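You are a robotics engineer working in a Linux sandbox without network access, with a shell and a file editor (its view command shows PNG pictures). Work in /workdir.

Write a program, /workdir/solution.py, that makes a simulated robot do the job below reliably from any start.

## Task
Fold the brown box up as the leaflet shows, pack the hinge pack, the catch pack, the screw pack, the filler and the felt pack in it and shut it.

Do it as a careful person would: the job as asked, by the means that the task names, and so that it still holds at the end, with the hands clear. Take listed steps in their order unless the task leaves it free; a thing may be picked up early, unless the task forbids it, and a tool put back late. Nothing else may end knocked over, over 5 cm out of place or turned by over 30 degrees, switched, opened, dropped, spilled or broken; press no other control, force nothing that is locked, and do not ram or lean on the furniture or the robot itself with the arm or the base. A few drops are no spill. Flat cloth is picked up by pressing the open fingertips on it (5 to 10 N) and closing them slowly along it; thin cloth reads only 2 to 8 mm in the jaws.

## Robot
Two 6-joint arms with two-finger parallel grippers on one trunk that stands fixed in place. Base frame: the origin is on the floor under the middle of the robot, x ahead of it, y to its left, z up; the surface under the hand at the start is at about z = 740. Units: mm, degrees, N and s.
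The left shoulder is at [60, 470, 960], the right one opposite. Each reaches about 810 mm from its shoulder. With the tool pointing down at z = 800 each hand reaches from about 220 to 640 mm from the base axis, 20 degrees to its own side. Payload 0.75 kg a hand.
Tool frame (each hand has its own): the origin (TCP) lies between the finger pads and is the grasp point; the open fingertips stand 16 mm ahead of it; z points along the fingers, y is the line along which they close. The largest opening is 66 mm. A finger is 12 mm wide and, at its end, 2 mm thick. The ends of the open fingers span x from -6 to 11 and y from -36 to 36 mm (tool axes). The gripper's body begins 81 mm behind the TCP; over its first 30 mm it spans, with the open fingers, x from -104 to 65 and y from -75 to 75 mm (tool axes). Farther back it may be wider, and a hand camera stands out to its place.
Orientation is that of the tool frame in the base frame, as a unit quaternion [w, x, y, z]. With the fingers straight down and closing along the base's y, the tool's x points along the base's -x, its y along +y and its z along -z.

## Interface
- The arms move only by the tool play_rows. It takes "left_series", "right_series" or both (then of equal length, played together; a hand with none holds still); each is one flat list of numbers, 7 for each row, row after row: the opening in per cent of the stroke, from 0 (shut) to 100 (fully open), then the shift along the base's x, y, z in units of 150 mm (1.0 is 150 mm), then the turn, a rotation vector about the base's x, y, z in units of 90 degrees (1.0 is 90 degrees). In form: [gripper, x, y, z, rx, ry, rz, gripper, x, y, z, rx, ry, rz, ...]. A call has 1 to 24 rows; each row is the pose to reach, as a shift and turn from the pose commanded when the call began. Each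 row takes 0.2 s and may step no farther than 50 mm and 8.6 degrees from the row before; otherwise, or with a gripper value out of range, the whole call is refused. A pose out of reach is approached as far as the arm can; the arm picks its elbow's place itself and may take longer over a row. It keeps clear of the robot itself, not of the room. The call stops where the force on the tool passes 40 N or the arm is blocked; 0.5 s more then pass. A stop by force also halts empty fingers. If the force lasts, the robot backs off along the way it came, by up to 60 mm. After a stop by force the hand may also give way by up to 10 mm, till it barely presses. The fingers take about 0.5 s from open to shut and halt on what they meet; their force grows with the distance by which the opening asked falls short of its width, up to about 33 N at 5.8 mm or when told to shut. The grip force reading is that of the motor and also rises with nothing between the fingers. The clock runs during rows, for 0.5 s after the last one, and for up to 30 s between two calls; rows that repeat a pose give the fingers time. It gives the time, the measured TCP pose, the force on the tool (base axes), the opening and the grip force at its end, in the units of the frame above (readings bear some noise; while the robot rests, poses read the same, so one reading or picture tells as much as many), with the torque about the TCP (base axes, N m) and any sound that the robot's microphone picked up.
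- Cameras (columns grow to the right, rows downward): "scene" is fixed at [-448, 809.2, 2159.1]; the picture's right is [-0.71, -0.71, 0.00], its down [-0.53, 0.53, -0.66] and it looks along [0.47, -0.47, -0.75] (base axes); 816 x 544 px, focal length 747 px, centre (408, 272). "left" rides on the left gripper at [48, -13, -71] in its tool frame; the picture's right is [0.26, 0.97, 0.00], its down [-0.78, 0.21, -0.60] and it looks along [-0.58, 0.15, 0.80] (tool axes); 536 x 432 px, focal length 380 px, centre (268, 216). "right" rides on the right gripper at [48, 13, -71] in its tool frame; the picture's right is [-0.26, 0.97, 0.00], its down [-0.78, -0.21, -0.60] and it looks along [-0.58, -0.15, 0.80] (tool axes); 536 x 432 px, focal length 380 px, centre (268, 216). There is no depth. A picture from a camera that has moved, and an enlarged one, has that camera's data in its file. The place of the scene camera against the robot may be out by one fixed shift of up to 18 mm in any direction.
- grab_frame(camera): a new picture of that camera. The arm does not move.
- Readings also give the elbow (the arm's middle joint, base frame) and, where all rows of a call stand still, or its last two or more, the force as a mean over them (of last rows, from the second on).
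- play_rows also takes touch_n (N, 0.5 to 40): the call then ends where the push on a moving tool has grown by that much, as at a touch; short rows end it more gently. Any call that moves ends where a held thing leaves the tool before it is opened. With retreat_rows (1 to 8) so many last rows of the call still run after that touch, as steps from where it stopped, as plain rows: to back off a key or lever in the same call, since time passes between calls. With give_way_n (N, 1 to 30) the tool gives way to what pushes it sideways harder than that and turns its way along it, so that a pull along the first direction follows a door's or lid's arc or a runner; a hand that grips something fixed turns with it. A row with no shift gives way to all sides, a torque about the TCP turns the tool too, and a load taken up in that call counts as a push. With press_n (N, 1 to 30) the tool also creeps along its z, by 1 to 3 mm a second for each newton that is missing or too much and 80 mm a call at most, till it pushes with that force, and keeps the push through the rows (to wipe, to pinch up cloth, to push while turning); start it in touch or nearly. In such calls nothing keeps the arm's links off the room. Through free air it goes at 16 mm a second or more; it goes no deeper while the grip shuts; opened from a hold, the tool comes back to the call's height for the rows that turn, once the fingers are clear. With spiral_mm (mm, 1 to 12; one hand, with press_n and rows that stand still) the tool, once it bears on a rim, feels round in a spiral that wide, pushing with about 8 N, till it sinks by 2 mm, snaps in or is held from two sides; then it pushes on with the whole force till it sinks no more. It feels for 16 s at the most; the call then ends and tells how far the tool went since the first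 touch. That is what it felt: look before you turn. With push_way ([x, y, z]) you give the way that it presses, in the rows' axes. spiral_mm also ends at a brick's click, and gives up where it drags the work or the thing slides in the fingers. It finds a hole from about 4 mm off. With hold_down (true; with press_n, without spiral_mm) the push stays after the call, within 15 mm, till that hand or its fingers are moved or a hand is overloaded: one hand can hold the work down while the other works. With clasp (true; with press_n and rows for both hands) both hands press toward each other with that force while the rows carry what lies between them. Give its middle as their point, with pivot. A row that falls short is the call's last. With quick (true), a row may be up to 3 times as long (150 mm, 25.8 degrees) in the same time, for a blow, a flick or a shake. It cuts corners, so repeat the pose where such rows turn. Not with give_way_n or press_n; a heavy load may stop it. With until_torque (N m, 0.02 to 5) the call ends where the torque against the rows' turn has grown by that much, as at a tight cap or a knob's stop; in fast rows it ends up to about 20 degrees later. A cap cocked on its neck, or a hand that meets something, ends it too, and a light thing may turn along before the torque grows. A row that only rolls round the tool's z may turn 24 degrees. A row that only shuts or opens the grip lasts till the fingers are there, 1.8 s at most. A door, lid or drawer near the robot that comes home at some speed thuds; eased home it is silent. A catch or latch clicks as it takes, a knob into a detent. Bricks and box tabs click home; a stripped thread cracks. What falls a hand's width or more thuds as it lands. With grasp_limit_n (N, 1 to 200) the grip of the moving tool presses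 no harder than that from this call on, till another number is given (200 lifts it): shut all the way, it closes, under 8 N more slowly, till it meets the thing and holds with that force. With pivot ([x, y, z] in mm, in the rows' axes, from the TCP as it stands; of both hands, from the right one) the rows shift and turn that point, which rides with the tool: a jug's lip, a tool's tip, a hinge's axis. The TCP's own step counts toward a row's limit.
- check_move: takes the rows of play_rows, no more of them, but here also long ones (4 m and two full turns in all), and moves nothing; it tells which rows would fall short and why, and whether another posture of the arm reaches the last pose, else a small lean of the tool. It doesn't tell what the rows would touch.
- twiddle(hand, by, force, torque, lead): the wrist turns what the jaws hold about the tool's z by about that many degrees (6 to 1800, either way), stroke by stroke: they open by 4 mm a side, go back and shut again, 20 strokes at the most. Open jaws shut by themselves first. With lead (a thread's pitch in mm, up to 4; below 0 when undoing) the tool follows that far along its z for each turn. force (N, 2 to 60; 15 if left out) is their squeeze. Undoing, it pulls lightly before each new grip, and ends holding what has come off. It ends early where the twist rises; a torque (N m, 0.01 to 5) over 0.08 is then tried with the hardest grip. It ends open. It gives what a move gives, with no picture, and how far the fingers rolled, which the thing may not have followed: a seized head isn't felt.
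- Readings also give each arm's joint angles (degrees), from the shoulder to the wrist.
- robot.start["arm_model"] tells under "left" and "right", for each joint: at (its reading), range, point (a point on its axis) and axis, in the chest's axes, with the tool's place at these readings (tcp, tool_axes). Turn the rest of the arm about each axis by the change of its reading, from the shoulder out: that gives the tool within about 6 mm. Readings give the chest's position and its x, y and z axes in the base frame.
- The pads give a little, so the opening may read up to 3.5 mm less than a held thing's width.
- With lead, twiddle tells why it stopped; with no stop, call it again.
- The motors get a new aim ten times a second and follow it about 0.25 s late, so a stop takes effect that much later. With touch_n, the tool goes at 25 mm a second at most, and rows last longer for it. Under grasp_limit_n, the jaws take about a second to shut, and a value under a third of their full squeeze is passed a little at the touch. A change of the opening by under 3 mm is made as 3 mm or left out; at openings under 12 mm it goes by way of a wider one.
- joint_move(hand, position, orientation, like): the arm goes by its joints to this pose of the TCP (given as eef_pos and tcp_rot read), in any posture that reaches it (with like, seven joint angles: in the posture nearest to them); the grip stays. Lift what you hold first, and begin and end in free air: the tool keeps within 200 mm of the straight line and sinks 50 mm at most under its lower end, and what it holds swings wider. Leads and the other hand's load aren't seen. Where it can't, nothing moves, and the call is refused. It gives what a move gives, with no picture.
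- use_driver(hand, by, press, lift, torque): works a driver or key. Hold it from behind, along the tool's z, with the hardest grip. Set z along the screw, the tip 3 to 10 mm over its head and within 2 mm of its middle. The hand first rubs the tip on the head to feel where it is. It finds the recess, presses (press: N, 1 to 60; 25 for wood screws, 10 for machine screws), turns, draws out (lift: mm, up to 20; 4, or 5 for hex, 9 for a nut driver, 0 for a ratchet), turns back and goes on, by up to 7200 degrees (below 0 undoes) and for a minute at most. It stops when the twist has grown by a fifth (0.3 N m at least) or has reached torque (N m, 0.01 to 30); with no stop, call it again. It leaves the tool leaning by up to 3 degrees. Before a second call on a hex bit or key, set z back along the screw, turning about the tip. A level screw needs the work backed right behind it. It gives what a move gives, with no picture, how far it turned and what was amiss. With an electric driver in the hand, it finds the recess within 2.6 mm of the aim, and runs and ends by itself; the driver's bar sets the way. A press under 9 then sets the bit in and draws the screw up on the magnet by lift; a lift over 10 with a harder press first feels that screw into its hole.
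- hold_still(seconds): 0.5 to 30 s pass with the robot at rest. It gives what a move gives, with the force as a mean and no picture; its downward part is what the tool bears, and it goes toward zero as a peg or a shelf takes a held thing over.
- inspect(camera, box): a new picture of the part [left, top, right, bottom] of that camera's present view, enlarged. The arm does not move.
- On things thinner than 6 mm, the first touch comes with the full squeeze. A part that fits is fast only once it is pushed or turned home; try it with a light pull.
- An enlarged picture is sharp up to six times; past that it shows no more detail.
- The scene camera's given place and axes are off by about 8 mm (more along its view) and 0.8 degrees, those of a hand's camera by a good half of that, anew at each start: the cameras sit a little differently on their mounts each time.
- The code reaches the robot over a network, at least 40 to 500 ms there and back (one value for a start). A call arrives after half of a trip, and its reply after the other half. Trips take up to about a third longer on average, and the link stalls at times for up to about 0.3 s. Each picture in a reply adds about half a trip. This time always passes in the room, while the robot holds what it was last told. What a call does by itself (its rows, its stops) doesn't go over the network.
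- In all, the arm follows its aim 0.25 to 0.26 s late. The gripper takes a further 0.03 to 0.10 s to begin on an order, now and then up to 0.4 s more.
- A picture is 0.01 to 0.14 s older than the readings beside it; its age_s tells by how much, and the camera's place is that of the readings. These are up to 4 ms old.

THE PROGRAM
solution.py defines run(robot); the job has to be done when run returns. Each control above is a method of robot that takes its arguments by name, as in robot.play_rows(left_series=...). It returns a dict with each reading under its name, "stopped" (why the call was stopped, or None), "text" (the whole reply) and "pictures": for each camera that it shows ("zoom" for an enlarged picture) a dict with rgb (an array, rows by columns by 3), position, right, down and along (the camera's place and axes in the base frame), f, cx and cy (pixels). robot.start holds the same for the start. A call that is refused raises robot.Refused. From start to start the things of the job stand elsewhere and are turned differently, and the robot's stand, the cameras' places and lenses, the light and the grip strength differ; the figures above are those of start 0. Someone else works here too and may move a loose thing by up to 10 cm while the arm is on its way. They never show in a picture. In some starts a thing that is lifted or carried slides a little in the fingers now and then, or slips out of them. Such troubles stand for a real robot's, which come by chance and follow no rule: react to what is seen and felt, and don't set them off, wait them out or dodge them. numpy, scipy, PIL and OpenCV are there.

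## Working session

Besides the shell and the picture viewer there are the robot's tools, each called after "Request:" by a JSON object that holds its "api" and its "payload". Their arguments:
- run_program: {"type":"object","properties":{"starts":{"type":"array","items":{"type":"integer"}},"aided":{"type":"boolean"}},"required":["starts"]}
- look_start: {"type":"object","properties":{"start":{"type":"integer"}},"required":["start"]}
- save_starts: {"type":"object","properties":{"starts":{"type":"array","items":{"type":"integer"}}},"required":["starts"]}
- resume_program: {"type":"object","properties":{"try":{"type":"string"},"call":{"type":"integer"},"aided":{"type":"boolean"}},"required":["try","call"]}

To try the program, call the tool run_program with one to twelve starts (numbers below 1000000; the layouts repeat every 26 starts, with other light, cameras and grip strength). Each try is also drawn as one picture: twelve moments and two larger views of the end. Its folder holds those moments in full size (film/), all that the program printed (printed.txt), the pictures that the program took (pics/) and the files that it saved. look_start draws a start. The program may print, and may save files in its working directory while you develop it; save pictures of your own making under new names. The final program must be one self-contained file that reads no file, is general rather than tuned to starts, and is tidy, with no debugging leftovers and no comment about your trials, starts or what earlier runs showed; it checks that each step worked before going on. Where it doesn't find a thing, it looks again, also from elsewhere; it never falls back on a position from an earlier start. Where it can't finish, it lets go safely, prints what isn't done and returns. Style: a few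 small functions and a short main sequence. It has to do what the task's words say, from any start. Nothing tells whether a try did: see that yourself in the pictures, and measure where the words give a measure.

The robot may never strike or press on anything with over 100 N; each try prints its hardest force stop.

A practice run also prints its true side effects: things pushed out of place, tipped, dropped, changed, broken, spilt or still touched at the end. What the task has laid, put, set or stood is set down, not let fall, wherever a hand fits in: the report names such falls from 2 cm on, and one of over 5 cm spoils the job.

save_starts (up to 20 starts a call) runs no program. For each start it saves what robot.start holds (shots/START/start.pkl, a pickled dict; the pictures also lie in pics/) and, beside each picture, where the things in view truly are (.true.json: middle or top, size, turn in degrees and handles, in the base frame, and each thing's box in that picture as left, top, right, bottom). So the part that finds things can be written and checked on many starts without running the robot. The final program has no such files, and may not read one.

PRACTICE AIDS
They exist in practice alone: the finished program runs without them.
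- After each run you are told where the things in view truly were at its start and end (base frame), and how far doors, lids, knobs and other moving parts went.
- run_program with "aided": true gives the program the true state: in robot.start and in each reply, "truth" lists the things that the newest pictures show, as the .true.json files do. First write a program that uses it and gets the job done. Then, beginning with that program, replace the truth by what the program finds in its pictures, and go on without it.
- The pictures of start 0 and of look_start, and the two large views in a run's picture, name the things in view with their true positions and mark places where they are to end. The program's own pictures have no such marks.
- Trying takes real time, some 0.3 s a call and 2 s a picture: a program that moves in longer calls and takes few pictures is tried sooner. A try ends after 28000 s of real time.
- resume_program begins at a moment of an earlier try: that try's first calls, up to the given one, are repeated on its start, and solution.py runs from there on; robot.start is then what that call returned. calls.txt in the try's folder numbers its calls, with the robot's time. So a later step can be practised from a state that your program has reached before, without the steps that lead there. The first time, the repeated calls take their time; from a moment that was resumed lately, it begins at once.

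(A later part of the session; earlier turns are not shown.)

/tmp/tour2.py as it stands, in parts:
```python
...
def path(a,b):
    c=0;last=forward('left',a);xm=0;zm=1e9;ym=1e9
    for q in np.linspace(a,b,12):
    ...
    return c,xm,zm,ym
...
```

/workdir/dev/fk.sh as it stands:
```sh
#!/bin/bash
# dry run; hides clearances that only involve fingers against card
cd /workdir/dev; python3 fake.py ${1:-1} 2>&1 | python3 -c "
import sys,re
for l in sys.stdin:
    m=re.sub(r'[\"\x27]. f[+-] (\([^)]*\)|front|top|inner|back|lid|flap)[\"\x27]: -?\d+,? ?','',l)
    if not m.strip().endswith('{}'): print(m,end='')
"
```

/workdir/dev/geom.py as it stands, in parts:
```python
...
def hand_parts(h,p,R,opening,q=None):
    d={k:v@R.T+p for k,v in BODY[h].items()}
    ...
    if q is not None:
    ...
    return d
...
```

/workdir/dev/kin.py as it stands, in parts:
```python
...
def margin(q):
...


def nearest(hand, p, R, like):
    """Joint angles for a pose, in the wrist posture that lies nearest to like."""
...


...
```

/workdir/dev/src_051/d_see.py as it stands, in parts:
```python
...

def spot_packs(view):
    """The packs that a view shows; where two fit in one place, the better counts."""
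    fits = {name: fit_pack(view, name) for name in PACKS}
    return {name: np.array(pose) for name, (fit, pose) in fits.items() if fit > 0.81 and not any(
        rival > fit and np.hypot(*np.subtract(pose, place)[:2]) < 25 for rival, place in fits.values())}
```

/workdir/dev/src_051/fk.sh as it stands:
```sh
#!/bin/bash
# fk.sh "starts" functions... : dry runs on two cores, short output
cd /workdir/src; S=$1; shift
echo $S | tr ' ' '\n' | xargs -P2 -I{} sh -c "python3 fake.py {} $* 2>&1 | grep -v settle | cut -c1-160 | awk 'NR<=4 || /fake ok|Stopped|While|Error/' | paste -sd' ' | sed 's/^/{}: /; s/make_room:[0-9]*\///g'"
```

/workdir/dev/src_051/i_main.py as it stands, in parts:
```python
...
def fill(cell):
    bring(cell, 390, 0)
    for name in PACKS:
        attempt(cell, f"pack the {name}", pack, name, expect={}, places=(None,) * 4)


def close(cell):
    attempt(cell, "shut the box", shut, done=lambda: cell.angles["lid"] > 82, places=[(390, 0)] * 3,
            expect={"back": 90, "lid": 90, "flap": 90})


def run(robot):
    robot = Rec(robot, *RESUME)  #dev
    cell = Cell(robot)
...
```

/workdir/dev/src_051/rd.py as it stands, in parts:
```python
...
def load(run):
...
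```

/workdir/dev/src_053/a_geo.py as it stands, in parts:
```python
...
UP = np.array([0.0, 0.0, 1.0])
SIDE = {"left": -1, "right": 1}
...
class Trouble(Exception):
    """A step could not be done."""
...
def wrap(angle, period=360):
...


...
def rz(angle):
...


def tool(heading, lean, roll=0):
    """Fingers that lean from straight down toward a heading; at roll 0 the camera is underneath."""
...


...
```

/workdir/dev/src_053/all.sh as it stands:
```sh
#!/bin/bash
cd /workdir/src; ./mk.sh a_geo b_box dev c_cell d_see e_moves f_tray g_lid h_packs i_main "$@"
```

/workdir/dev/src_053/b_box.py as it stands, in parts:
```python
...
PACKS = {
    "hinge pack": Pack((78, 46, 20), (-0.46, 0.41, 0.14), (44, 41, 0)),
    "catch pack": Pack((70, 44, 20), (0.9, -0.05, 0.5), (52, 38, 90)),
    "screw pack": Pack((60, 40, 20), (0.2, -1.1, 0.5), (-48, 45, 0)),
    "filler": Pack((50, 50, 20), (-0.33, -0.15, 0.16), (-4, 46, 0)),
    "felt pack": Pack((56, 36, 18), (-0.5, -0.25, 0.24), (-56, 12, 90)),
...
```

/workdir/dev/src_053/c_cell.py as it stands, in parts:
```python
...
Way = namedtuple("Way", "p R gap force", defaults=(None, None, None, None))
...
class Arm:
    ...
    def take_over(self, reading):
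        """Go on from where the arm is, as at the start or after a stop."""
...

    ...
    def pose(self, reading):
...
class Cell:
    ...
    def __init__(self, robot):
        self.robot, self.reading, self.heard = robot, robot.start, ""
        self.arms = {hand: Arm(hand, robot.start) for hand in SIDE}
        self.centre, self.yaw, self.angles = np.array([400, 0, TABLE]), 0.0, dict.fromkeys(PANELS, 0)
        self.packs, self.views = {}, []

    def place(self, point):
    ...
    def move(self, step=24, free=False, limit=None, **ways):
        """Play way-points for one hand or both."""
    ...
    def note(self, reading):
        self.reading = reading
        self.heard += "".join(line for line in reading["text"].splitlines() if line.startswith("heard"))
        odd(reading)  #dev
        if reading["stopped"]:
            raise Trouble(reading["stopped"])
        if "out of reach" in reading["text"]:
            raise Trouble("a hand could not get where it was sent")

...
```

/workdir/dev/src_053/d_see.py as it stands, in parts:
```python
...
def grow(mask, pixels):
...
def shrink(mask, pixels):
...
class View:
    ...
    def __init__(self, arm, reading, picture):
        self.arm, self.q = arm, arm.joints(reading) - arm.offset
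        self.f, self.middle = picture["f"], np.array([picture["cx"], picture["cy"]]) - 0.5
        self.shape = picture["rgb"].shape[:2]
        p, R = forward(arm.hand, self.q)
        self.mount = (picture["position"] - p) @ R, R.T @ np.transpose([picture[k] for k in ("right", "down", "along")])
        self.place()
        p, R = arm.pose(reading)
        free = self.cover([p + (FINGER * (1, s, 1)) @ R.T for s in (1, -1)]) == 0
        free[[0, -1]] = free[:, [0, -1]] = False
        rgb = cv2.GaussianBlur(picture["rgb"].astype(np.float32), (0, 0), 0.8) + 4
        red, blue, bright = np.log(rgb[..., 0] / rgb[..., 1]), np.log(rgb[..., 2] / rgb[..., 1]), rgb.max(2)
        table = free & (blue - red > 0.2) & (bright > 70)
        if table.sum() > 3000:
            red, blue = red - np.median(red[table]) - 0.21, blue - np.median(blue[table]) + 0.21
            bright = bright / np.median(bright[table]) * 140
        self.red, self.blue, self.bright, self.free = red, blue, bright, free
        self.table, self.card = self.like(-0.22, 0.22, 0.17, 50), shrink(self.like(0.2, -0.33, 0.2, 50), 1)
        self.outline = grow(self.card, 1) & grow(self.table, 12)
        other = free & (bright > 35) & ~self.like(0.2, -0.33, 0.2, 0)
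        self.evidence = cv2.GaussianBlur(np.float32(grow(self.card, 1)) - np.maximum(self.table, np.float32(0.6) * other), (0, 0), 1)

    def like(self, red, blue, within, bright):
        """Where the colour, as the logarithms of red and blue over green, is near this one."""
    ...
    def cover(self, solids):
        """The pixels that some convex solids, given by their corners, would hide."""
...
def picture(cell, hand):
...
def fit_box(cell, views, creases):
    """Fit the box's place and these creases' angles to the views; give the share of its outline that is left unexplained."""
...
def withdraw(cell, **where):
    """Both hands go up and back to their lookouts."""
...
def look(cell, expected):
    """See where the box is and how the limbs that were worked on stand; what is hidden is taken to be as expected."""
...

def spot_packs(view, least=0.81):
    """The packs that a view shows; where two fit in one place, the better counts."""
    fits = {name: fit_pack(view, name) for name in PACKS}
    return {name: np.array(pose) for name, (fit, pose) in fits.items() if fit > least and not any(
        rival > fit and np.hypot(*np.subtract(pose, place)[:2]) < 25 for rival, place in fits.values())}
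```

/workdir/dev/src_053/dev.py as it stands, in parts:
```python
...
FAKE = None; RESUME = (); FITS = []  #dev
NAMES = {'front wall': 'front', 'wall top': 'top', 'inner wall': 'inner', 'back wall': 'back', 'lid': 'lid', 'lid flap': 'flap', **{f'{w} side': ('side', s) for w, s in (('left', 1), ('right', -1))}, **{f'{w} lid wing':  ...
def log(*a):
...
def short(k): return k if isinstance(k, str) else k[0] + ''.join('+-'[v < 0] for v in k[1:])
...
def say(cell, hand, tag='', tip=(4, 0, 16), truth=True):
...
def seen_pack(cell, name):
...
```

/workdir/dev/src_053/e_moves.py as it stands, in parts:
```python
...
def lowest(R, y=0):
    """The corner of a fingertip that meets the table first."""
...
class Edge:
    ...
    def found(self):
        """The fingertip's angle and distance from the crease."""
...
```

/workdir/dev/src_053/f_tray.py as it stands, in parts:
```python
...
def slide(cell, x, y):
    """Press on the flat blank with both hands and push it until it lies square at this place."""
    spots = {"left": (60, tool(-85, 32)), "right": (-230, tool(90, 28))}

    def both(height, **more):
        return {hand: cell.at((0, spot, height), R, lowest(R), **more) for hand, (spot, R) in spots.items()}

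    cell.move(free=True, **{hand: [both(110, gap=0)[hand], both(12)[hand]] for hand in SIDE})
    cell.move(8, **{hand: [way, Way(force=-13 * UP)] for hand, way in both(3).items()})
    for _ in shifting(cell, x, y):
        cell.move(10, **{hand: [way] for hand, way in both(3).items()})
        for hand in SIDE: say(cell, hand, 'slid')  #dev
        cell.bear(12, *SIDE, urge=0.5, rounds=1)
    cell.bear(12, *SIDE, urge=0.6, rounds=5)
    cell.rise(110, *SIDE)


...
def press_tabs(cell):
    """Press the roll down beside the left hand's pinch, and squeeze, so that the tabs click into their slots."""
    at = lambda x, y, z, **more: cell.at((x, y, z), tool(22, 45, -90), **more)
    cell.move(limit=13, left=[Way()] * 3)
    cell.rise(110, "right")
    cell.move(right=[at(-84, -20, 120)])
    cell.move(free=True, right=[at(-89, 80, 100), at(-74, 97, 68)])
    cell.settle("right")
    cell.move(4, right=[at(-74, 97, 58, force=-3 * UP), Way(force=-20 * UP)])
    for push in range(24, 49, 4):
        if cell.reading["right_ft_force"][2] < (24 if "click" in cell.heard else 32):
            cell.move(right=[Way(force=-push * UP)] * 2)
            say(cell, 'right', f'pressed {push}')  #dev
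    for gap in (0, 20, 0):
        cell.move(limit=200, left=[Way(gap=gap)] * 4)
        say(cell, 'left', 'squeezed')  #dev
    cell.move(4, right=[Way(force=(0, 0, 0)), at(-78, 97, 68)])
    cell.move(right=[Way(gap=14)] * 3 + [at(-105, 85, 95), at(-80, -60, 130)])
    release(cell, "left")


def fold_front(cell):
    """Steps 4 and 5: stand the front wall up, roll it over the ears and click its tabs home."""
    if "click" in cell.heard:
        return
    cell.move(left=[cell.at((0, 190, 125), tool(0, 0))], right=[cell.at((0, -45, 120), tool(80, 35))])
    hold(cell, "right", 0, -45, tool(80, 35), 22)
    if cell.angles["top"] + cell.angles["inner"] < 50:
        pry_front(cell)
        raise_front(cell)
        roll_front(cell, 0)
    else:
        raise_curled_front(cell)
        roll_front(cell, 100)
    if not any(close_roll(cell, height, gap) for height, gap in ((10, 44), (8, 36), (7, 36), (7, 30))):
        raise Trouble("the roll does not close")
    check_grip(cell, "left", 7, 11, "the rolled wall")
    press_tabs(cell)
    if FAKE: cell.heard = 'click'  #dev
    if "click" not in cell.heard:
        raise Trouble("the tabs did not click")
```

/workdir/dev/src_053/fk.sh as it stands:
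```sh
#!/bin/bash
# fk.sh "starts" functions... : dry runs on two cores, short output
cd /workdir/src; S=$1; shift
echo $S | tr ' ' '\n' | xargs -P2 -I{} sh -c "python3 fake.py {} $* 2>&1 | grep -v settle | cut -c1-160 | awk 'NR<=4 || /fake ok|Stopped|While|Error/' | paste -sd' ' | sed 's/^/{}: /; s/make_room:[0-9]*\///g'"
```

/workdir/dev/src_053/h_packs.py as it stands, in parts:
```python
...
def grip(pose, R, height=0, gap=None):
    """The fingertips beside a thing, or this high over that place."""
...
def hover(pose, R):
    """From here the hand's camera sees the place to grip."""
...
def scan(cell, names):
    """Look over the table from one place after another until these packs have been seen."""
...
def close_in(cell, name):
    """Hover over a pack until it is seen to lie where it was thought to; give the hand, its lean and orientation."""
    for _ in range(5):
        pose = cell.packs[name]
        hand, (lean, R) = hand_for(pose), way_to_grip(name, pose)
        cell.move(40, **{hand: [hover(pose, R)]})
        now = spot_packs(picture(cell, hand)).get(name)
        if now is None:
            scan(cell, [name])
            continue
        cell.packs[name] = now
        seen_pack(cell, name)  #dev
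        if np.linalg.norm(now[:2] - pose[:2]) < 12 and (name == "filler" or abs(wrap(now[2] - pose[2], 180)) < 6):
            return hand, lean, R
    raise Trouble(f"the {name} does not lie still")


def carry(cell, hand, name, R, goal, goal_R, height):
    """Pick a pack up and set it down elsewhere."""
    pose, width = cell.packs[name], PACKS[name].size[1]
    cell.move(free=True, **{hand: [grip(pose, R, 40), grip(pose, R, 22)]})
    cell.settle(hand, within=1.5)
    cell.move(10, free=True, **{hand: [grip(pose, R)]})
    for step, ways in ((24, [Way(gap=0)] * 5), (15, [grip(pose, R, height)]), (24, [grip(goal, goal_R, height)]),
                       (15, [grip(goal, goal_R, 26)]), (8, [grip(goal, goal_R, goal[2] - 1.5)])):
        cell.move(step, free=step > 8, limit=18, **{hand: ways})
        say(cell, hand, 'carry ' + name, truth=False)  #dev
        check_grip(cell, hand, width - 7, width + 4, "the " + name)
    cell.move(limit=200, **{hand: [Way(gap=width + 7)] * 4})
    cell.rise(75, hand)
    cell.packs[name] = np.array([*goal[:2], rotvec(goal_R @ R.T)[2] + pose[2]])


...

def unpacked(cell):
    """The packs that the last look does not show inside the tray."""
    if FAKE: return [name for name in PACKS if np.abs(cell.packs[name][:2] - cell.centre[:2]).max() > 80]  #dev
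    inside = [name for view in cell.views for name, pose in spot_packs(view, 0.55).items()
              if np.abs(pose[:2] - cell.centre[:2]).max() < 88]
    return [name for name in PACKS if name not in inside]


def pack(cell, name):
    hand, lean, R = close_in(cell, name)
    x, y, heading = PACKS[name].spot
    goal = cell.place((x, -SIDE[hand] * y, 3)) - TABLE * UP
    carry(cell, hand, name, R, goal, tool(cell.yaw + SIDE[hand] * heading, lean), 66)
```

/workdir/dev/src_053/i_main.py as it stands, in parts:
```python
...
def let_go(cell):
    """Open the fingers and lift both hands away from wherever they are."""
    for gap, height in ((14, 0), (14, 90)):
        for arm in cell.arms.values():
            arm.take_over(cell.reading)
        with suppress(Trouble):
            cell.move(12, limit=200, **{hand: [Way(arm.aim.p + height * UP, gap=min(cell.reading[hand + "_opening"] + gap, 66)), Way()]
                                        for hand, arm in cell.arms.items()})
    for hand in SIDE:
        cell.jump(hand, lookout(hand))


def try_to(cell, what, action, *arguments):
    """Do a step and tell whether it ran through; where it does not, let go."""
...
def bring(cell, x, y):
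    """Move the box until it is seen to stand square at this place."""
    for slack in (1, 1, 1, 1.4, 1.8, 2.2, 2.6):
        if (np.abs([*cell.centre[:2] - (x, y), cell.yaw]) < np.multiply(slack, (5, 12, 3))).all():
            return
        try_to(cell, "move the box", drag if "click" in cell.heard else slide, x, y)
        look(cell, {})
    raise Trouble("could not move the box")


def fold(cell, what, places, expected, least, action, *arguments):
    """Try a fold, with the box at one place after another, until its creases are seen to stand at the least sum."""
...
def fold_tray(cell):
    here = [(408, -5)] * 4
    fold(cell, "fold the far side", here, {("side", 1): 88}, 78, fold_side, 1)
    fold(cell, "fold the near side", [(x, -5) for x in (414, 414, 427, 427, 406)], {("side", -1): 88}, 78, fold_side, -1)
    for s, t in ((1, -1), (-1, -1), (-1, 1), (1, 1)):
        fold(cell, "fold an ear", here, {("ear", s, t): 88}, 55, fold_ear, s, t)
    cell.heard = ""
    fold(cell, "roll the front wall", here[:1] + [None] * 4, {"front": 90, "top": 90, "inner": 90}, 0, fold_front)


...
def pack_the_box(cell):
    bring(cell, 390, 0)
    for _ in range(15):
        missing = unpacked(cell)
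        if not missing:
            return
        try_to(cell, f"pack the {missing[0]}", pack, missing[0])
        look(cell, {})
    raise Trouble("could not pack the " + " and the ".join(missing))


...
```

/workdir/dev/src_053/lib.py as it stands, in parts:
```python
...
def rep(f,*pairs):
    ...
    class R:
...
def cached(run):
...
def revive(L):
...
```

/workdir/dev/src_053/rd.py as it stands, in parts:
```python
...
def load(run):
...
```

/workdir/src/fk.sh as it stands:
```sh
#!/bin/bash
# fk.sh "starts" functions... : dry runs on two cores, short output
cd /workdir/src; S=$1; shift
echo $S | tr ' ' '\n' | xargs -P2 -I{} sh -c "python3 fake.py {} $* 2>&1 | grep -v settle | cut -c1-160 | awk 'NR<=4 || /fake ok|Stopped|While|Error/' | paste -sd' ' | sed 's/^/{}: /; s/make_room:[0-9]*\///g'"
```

```bash
cd /workdir/src; cat > /tmp/p.py <<'E'
import sys; sys.path.insert(0,'/workdir/src')
exec(open('/workdir/src/lib.py').read())
rep('d_see.py',
("""        self.table, self.card = self.like(-0.22, 0.22, 0.17, 50), shrink(self.like(0.2, -0.33, 0.2, 50), 1)
        self.outline""","""        self.table, self.card = self.like(-0.22, 0.22, 0.17, 50), shrink(self.like(0.2, -0.33, 0.2, 50), 1)
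        if self.card.sum() > 10000:
            self.card &= grow(shrink(self.like(np.median(red[self.card]), np.median(blue[self.card]), 0.07, 50), 1), 5)
        self.outline"""),
("def spot_packs(view, least=0.81):","def spot_packs(view):"),("if fit > least and","if fit > 0.81 and"))
rep('f_tray.py',
('''"""Press on the flat blank with both hands and push it until it lies square at this place."""
    spots = {"left": (60, tool(-85, 32)), "right": (-230, tool(90, 28))}''','''"""Press on both ends of the flat blank and push it until it lies square at this place."""
    spots = {"left": (180, tool(-85, 25)), "right": (-366, tool(85, 20))}'''),
('''    """Press the roll down beside the left hand's pinch, and squeeze, so that the tabs click into their slots."""
    at = lambda x, y, z, **more: cell.at((x, y, z), tool(22, 45, -90), **more)
    cell.move(limit=13, left=[Way()] * 3)
''','''    """Press the roll down beside the left hand's pinch, harder and harder, until the tabs click into their slots."""
    at = lambda x, y, z, **more: cell.at((x, y, z), tool(20, 43, -90), **more)
    cell.move(limit=13, left=[Way(force=-4 * UP)] * 3)
'''),
('''        if cell.reading["right_ft_force"][2] < (24 if "click" in cell.heard else 32):''','''        if not cell.clicked and cell.reading["right_ft_force"][2] < 32:'''),
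('''    for gap in (0, 20, 0):
        cell.move(limit=200, left=[Way(gap=gap)] * 4)
        say(cell, 'left', 'squeezed')  #dev
    cell.move(4, right=[Way(force=(0, 0, 0)), at(-78, 97, 68)])
''','''    for gap in (0, 20, 0):
        if not cell.clicked:
            cell.move(limit=200, left=[Way(gap=gap)] * 4)
            say(cell, 'left', 'squeezed')  #dev
    cell.move(4, limit=200, left=[Way()], right=[Way(force=(0, 0, 0)), at(-78, 97, 68)])
'''),
('''    if "click" in cell.heard:
        return
    cell.move(left=[cell.at((0, 190, 125)''','''    cell.clicked &= cell.angles["front"] > 75
    if cell.clicked:
        return
    cell.move(left=[cell.at((0, 190, 125)'''),
('''    if FAKE: cell.heard = 'click'  #dev
    if "click" not in cell.heard:''','''    if FAKE: cell.clicked = True  #dev
    if not cell.clicked:'''))
rep('c_cell.py',
('self.robot, self.reading, self.heard = robot, robot.start, ""','self.robot, self.reading, self.clicked = robot, robot.start, False'),
('''        self.heard += "".join(line for line in reading["text"].splitlines() if line.startswith("heard"))''','''        self.clicked |= "heard: click" in reading["text"]'''))
rep('h_packs.py',
('''        now = spot_packs(picture(cell, hand)).get(name)
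        if now is None:
            scan(cell, [name])
            continue
        cell.packs[name] = now
        seen_pack(cell, name)  #dev
''','''        found = spot_packs(picture(cell, hand))
        if name in found:
            cell.packs[name] = found[name]
            seen_pack(cell, name)  #dev
        else:
            scan(cell, [name])
        now = cell.packs[name]
'''),
('''    cell.move(free=True, **{hand: [grip(pose, R, 40), grip(pose, R, 22)]})''','''    cell.move(free=True, **{hand: [hover(pose, R), grip(pose, R, 40), grip(pose, R, 22)]})'''))
s=open('/workdir/src/h_packs.py').read(); a=s.index('def unpacked'); b=s.index('def pack(cell')
s=s[:a]+'''def contents(cell):
    """How many pixels of the last look show something other than card inside the tray."""
    if FAKE: return 1000 * sum(np.abs(pose[:2] - cell.centre[:2]).max() < 80 for pose in cell.packs.values())  #dev
    tray = np.array([cell.place(corner) for corner in product((-90, 90), (-90, 90), (3, 23))])
    return sum((view.cover([tray]) & view.free & (view.bright > 70) & ~grow(view.card, 2)).sum() for view in cell.views)


'''+s[b:]
open('/workdir/src/h_packs.py','w').write(s)
rep('i_main.py',
('''    for gap, height in ((14, 0), (14, 90)):
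        for arm in cell.arms.values():
            arm.take_over(cell.reading)
        with suppress(Trouble):
            cell.move(12, limit=200, **{hand: [Way(arm.aim.p + height * UP, gap=min(cell.reading[hand + "_opening"] + gap, 66)), Way()]
                                        for hand, arm in cell.arms.items()})
    for hand in SIDE:
''','''    for wider, height in ((14, 0), (14, 12), (66, 6), (66, 90)):
        for arm in cell.arms.values():
            arm.take_over(cell.reading)
        with suppress(Trouble):
            cell.move(12, limit=200, **{hand: [Way(arm.aim.p + height * UP, gap=min(cell.reading[hand + "_opening"] + wider, 66)), Way()]
                                        for hand, arm in cell.arms.items()})
    with suppress(Trouble):
        withdraw(cell)
    for hand in SIDE:
'''),
('drag if "click" in cell.heard else slide','drag if cell.clicked else slide'),
('''    here = [(408, -5)] * 4
    fold(cell, "fold the far side", here,''','''    here = [(413, -5)] * 4
    fold(cell, "fold the far side", [(406, -5)] * 4,'''),
('''    cell.heard = ""
''','''    cell.clicked = False
'''),
('"inner": 90}, 0, fold_front)','"inner": 90}, 200, fold_front)'),
('''    for _ in range(15):
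        missing = unpacked(cell)
        if not missing:
            return
        try_to(cell, f"pack the {missing[0]}", pack, missing[0])
        look(cell, {})
    raise Trouble("could not pack the " + " and the ".join(missing))
''','''    for name in PACKS:
        before = contents(cell)
        for _ in range(4):
            try_to(cell, f"pack the {name}", pack, name)
            look(cell, {})
            log('contents', contents(cell) - before)  #dev
            if contents(cell) > before + 500:
                break
        else:
            raise Trouble(f"could not pack the {name}")
'''))
E
python3 /tmp/p.py; ./all.sh; sed -i 's/out.append(\[sum((v.like(0,-0.05,0.17,60)&(v.cover(\[tray\])>0)).sum() for v in vs)\]/cell.views=vs; out.append([int(contents(cell))]/' /tmp/e.py; python3 /tmp/e.py | cut -c1-50; cat /tmp/c.log; ls /tmp/looks_053*
```

```text
0 white 263 [ -78 3320 2711 2957 1314] own [  0   
2 white 857 [2916 2476 2675 1345 1532] own [ 454 1
3 white 418 [3210 2494 2493 1582 1702] own [ 341 1
6 white 925 [3053 2436 2707 1632 1643] own [ 425 1
10 white 605 [2946 2547 2617 1472 1892] own [ 396 
13 white 355 [3093 2702 2470 1527 1463] own [ 294 
14 white 570 [3050 2584 2503 1466 1707] own [ 587 
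/tmp/looks_053_start0.pkl
/tmp/looks_053_start2.pkl
/tmp/looks_053_start3.pkl
/tmp/looks_053_start5.pkl
/tmp/looks_053_start6.pkl
/tmp/looks_053_start8.pkl
```

```bash
cd /workdir/src; time ./fk.sh "0 2 3 13 14 15 16 17 18 19" slide press_tabs fold_ear fold_side
```

```text
2: 119 try_to:1294/fold_side:875/crease_up:796/come_down:759 {'r joints': 7} 123 crease_up:798/pry:765 {'r joints': 7} 125 crease_up:802/drop:774 {'r joints': 6} 126 crease_up:798/pry:765 {'r joints': 6} fake ok 1280.5000000000005 641
0: 151 try_to:1294/fold_side:875/crease_up:796/come_down:759 {'r joints': 7} 155 crease_up:798/pry:765 {'r joints': 7} 157 crease_up:802/drop:774 {'r joints': 6} 158 crease_up:798/pry:765 {'r joints': 6} fake ok 1372.100000000001 675
3: 132 try_to:1294/fold_side:875/crease_up:796/come_down:759 {'r joints': 7} 136 crease_up:798/pry:765 {'r joints': 7} 138 crease_up:802/drop:774 {'r joints': 6} 139 crease_up:798/pry:765 {'r joints': 6} fake ok 1285.7000000000003 651
13: 121 try_to:1294/fold_side:875/crease_up:796/come_down:759 {'r joints': 7} 125 crease_up:798/pry:765 {'r joints': 7} 127 crease_up:802/drop:774 {'r joints': 6} 128 crease_up:798/pry:765 {'r joints': 6} fake ok 1271.5000000000007 643
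14: 106 bring:1308/try_to:1294/slide:859 {'r sing': 8} 134 try_to:1294/fold_side:875/crease_up:796/come_down:759 {'r joints': 7} 138 crease_up:798/pry:765 {'r joints': 7} 140 crease_up:802/drop:774 {'r joints': 6} fake ok 1295.5000000000002 655
15: 90 try_to:1294/fold_side:875/crease_up:796/come_down:759 {'r joints': 7} 94 crease_up:798/pry:765 {'r joints': 7} 96 crease_up:802/drop:774 {'r joints': 6} 97 crease_up:798/pry:765 {'r joints': 6} fake ok 1231.6999999999996 611
16: 77 bring:1308/try_to:1294/slide:858 {'r sing': 5, 'r rail platform': -10, 'r cam platform': 6} 78 bring:1308/try_to:1294/slide:859 {'r sing': 3, 'r rail platform': -10, 'r cam platform': 5} 79 bring:1308/try_to:1294/slide:861 {'r sing': 4, 'r rail platform': -9} 80 bring:1308/try_to:1294/slide:863/bear:452 {'r sing': 5, 'r rail platform': 0} fake ok 1259.3999999999999 624
17: 89 bring:1308/try_to:1294/slide:858 {'r sing': 6, 'r rail platform': -10} 90 bring:1308/try_to:1294/slide:859 {'r sing': 4, 'r rail platform': -10} 91 bring:1308/try_to:1294/slide:861 {'r sing': 5, 'r rail platform': -10} 92 bring:1308/try_to:1294/slide:863/bear:452 {'r sing': 6, 'r rail platform': 0} fake ok 1273.9 637
18: 132 try_to:1294/fold_side:875/crease_up:796/come_down:759 {'r joints': 7} 136 crease_up:798/pry:765 {'r joints': 7} 138 crease_up:802/drop:774 {'r joints': 6} 139 crease_up:798/pry:765 {'r joints': 6} fake ok 1291.0000000000005 654
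19: 120 try_to:1294/fold_side:875/crease_up:796/come_down:759 {'r joints': 7} 124 crease_up:798/pry:765 {'r joints': 7} 126 crease_up:802/drop:774 {'r joints': 6} 127 crease_up:798/pry:765 {'r joints': 6} fake ok 1275.5000000000007 645
real	3m59.993s
user	6m35.903s
sys	0m1.427s
```

```bash
cd /workdir/src; cat > /tmp/g.py <<'E'
import sys,json; sys.path.insert(0,'/workdir/src'); sys.path.insert(0,'/workdir/dev')
exec(open('/workdir/src/lib.py').read())
import geom
P=[]
for n in range(20):
    b={t['name']:t for t in json.load(open(f'/workdir/shots/{n}/pics/000_scene.true.json'))['things']}['brown box']
    x,y,_=b['centre']; yaw=wrap(b['yaw']-180)
    if abs(yaw)>90: y,yaw=-y,wrap(-b['yaw'])
    P.append((x,y,yaw))
print(' '.join(f'({x:.0f},{y:.0f},{a:.0f})' for x,y,a in P))
P+= [(400,-100,-26),(400,120,-26),(470,-100,26),(470,120,26),(408,-5,0)]
def test(hand,spot,R):
    out=[]
    for x,y,a in P:
        B=rz(a); p=np.array([x,y,740])+B@[*spot,3]-B@R@lowest(R); Q=B@R
        q=geom.nearest(hand,p,Q,np.array([0,0,90,0,70,0.]))
        if q is None: out.append((-99,-99,-99)); continue
        parts=geom.hand_parts(hand,p,Q,0,q); A=np.vstack(list(parts.values()))
        out.append((geom.margin(q),abs(q[4]),np.hypot(np.maximum(A[:,0]-170,0),np.maximum(A[:,2]-833,0)).min()-10))
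    out=np.array(out); print(hand,spot,out[:20].min(0).round(),out[20:].min(0).round(),out[-1].round())
for spot in ((0,-366),(50,-364)):
  for h,l,r in ((85,20,0),(120,15,0),(150,15,0),(150,15,-90),(180,15,180),(180,15,0),(0,10,0),(120,15,-90),(-90,15,0),(-120,15,0),(-120,15,180)):
    print(h,l,r,end=' '); test('right',spot,tool(h,l,r))
for h,l,r in ((-85,25,0),(-85,15,0),(-60,20,0),(-85,32,0)):
    print(h,l,r,end=' '); test('left',(0,180),tool(h,l,r))
E
python3 /tmp/g.py
```

```text
(432,39,-22) (407,13,-10) (468,38,-24) (443,4,17) (494,23,-2) (412,92,-4) (421,-54,-9) (386,116,-6) (468,31,-20) (398,173,9) (443,-11,-15) (449,-15,17) (363,-31,-5) (448,103,-21) (422,117,-22) (371,-41,14) (412,122,-26) (394,137,-23) (457,59,-19) (424,56,-19)
85 20 0 right (0, -366) [ 22.   3. -10.] [-99. -99. -99.] [ 44.  34. 150.]
120 15 0 right (0, -366) [18. 19. -4.] [-99. -99. -99.] [ 41.  44. 160.]
150 15 0 right (0, -366) [15. 30.  7.] [-99. -99. -99.] [ 27.  51. 153.]
150 15 -90 right (0, -366) [13. 29.  7.] [-99. -99. -99.] [ 38.  52. 174.]
180 15 180 right (0, -366) [13. 39. 35.] [-99. -99. -99.] [ 37.  56. 187.]
180 15 0 right (0, -366) [-99. -99. -99.] [-99. -99. -99.] [  6.  55. 153.]
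0 10 0 right (0, -366) [28. 14.  7.] [-99. -99. -99.] [ 46.  23. 156.]
120 15 -90 right (0, -366) [ 9. 18. -0.] [-99. -99. -99.] [ 33.  44. 139.]
-90 15 0 right (0, -366) [ 2. 37.  0.] [-99. -99. -99.] [ 41.  45. 153.]
-120 15 0 right (0, -366) [-99. -99. -99.] [-99. -99. -99.] [ 26.  52. 160.]
-120 15 180 right (0, -366) [19. 43. 25.] [-99. -99. -99.] [ 38.  52. 164.]
85 20 0 right (50, -364) [12.  7. 31.] [-99. -99. -99.] [ 39.  39. 199.]
120 15 0 right (50, -364) [ 6. 23. 42.] [-99. -99. -99.] [ 35.  50. 210.]
150 15 0 right (50, -364) [-99. -99. -99.] [-99. -99. -99.] [ 28.  58. 201.]
150 15 -90 right (50, -364) [-99. -99. -99.] [-99. -99. -99.] [ 32.  59. 224.]
180 15 180 right (50, -364) [-99. -99. -99.] [-99. -99. -99.] [ 30.  63. 237.]
180 15 0 right (50, -364) [-99. -99. -99.] [-99. -99. -99.] [  6.  62. 201.]
0 10 0 right (50, -364) [20. 19. 53.] [-99. -99. -99.] [ 41.  29. 206.]
120 15 -90 right (50, -364) [ 1. 22. 15.] [-99. -99. -99.] [ 31.  50. 187.]
-90 15 0 right (50, -364) [ 7. 41. 47.] [-99. -99. -99.] [ 36.  50. 203.]
-120 15 0 right (50, -364) [-99. -99. -99.] [-99. -99. -99.] [ 29.  58. 210.]
-120 15 180 right (50, -364) [ 6. 49. 71.] [-99. -99. -99.] [ 32.  58. 214.]
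-85 25 0 left (0, 180) [16. 13. 59.] [ 12.  16. 118.] [ 37.  30. 149.]
-85 15 0 left (0, 180) [16. 25. 65.] [ 11.  21. 128.] [ 35.  35. 150.]
-60 20 0 left (0, 180) [21. 14. 62.] [ 17.   9. 124.] [ 38.  21. 140.]
-85 32 0 left (0, 180) [14. 13. 54.] [ 12.  10. 112.] [ 36.  30. 147.]
```

```bash
cd /workdir/src; python3 - <<'E'
s=open('/tmp/g.py').read()
s=s.replace("B=rz(a); p=","B=rz(a); spot=(np.clip(420-x-(B@[0,spot[1],0])[0],-50,50) if hand=='right' else 0,spot[1]); p=")
s=s[:s.index('for spot in')]+'''
for h,l,r in ((0,-15,0),(0,-8,0),(60,-15,0),(30,-12,0),(-30,-12,0)):
    print(h,l,r,end=' '); test('right',(0,-364),tool(h,l,r))
'''
s=s.replace("print(' '.join","(' '.join").replace("out[20:].min(0).round()","out[20:24].round().tolist()")
exec(s)
E
```

```text
0 -15 0 right (np.float64(12.0), -364) [23. 43. 81.] [[40.0, 38.0, 70.0], [44.0, 42.0, 70.0], [9.0, 85.0, 252.0], [-99.0, -99.0, -99.0]] [ 35.  58. 199.]
0 -8 0 right (np.float64(12.0), -364) [27. 38. 70.] [[36.0, 30.0, 59.0], [46.0, 36.0, 59.0], [15.0, 72.0, 270.0], [-99.0, -99.0, -99.0]] [ 39.  48. 187.]
60 -15 0 right (np.float64(12.0), -364) [24. 48. 71.] [[41.0, 38.0, 59.0], [40.0, 52.0, 59.0], [18.0, 65.0, 276.0], [-99.0, -99.0, -99.0]] [ 36.  54. 176.]
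30 -12 0 right (np.float64(12.0), -364) [25. 46. 69.] [[39.0, 36.0, 58.0], [43.0, 45.0, 58.0], [15.0, 73.0, 268.0], [-99.0, -99.0, -99.0]] [ 37.  54. 188.]
-30 -12 0 right (np.float64(12.0), -364) [25. 33. 54.] [[35.0, 31.0, 42.0], [47.0, 31.0, 42.0], [11.0, 81.0, 259.0], [-99.0, -99.0, -99.0]] [ 38.  50. 201.]
```

```bash
cd /workdir/src; cat > /tmp/p.py <<'E'
import sys; sys.path.insert(0,'/workdir/src')
exec(open('/workdir/src/lib.py').read())
rep('f_tray.py',
('''    spots = {"left": (180, tool(-85, 25)), "right": (-366, tool(85, 20))}
''','''    along_flap = np.clip(420 - cell.place((0, -364, 0))[0], -50, 50)
    spots = {"left": ((0, 180), tool(-85, 22)), "right": ((along_flap, -364), tool(60, -15))}
'''),("cell.at((0, spot, height), R,","cell.at((*spot, height), R,"))
E
python3 /tmp/p.py; ./all.sh
cat > /tmp/r.py <<'E'
import sys; sys.path.insert(0,'/workdir/src')
exec(open('/workdir/src/lib.py').read())
for run in sys.argv[1:]:
    L,_=cached(run); n=0
    for l in L:
        if not l['args'][0] and l['call']%3: continue
        cell,V=revive(l); u=fit_box(cell,V,*l['args']); n+=1
        c,y,A=l['after']; d={short(k):(round(A[k]),round(cell.angles[k]),[round(t['now']) for m,t in l['truth'].items() if NAMES.get(m[10:])==k]) for k in A if abs(A[k]-cell.angles[k])>7}
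        if d or np.abs(c-cell.centre).max()>1.6 or abs(y-cell.yaw)>.6 or abs(u-l['u'])>.05: print(run,l['call'],(cell.centre-c)[:2],round(cell.yaw-y,1),round(l['u'],2),round(u,2),d)
    print(run,n,'looks')
E
ls /tmp/looks_053*|wc -l; time (echo "053_start8 053_start0 053_start3 053_start10" "053_start6 053_start2 053_start13 051_start1" | xargs -n4 -P2 python3 /tmp/r.py)
```

```text
9
053_start6 431 [0. 0.] 0.0 0.06 0.01 {}
053_start6 494 [0.5 0.5] -0.1 0.06 0.01 {}
053_start6 16 looks
053_start2 19 looks
053_start13 17 looks
053_start8 376 [-0.5 -0.2] 0.1 0.04 0.03 {'ear-+': (2, 88, [])}
053_start8 11 looks
053_start0 892 [ 1.5 -0.5] 0.3 0.06 0.02 {'wing+': (60, 100, [])}
053_start0 16 looks
053_start3 22 looks
053_start10 21 looksTraceback (most recent call last):
  File "/tmp/r.py", line 7, in <module>
    cell,V=revive(l); u=fit_box(cell,V,*l['args']); n+=1
                        ~~~~~~~^^^^^^^^^^^^^^^^^^^
  File "d_see", line 183, in fit_box
  File "d_see", line 178, in fit
KeyError: ('ear', 1, 1)

real	0m49.367s
user	1m23.020s
sys	0m2.205s
```

```bash
cd /workdir/src; ./fk.sh "16 4" slide press_tabs fold_ear
```

```text
4: 213 fold_tray:1340/try_to:1295/fold_ear:901 {"l cam ('ear', 1, 1)": 7} 217 fold_tray:1340/try_to:1295/fold_ear:903 {"l cam ('ear', 1, 1)": 7} 222 fold_tray:1340/try_to:1295/fold_ear:910 {"l cam ('ear', 1, 1)": 7} 223 fold_tray:1340/try_to:1295/fold_ear:911 {"l cam ('ear', 1, 1)": 8} fake ok 1265.6000000000001 636
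16: 203 fold_tray:1340/try_to:1295/fold_ear:901 {"l cam ('ear', 1, 1)": 7} 207 fold_tray:1340/try_to:1295/fold_ear:903 {"l cam ('ear', 1, 1)": 7} 212 fold_tray:1340/try_to:1295/fold_ear:910 {"l cam ('ear', 1, 1)": 7} 213 fold_tray:1340/try_to:1295/fold_ear:911 {"l cam ('ear', 1, 1)": 8} fake ok 1258.8 624
```

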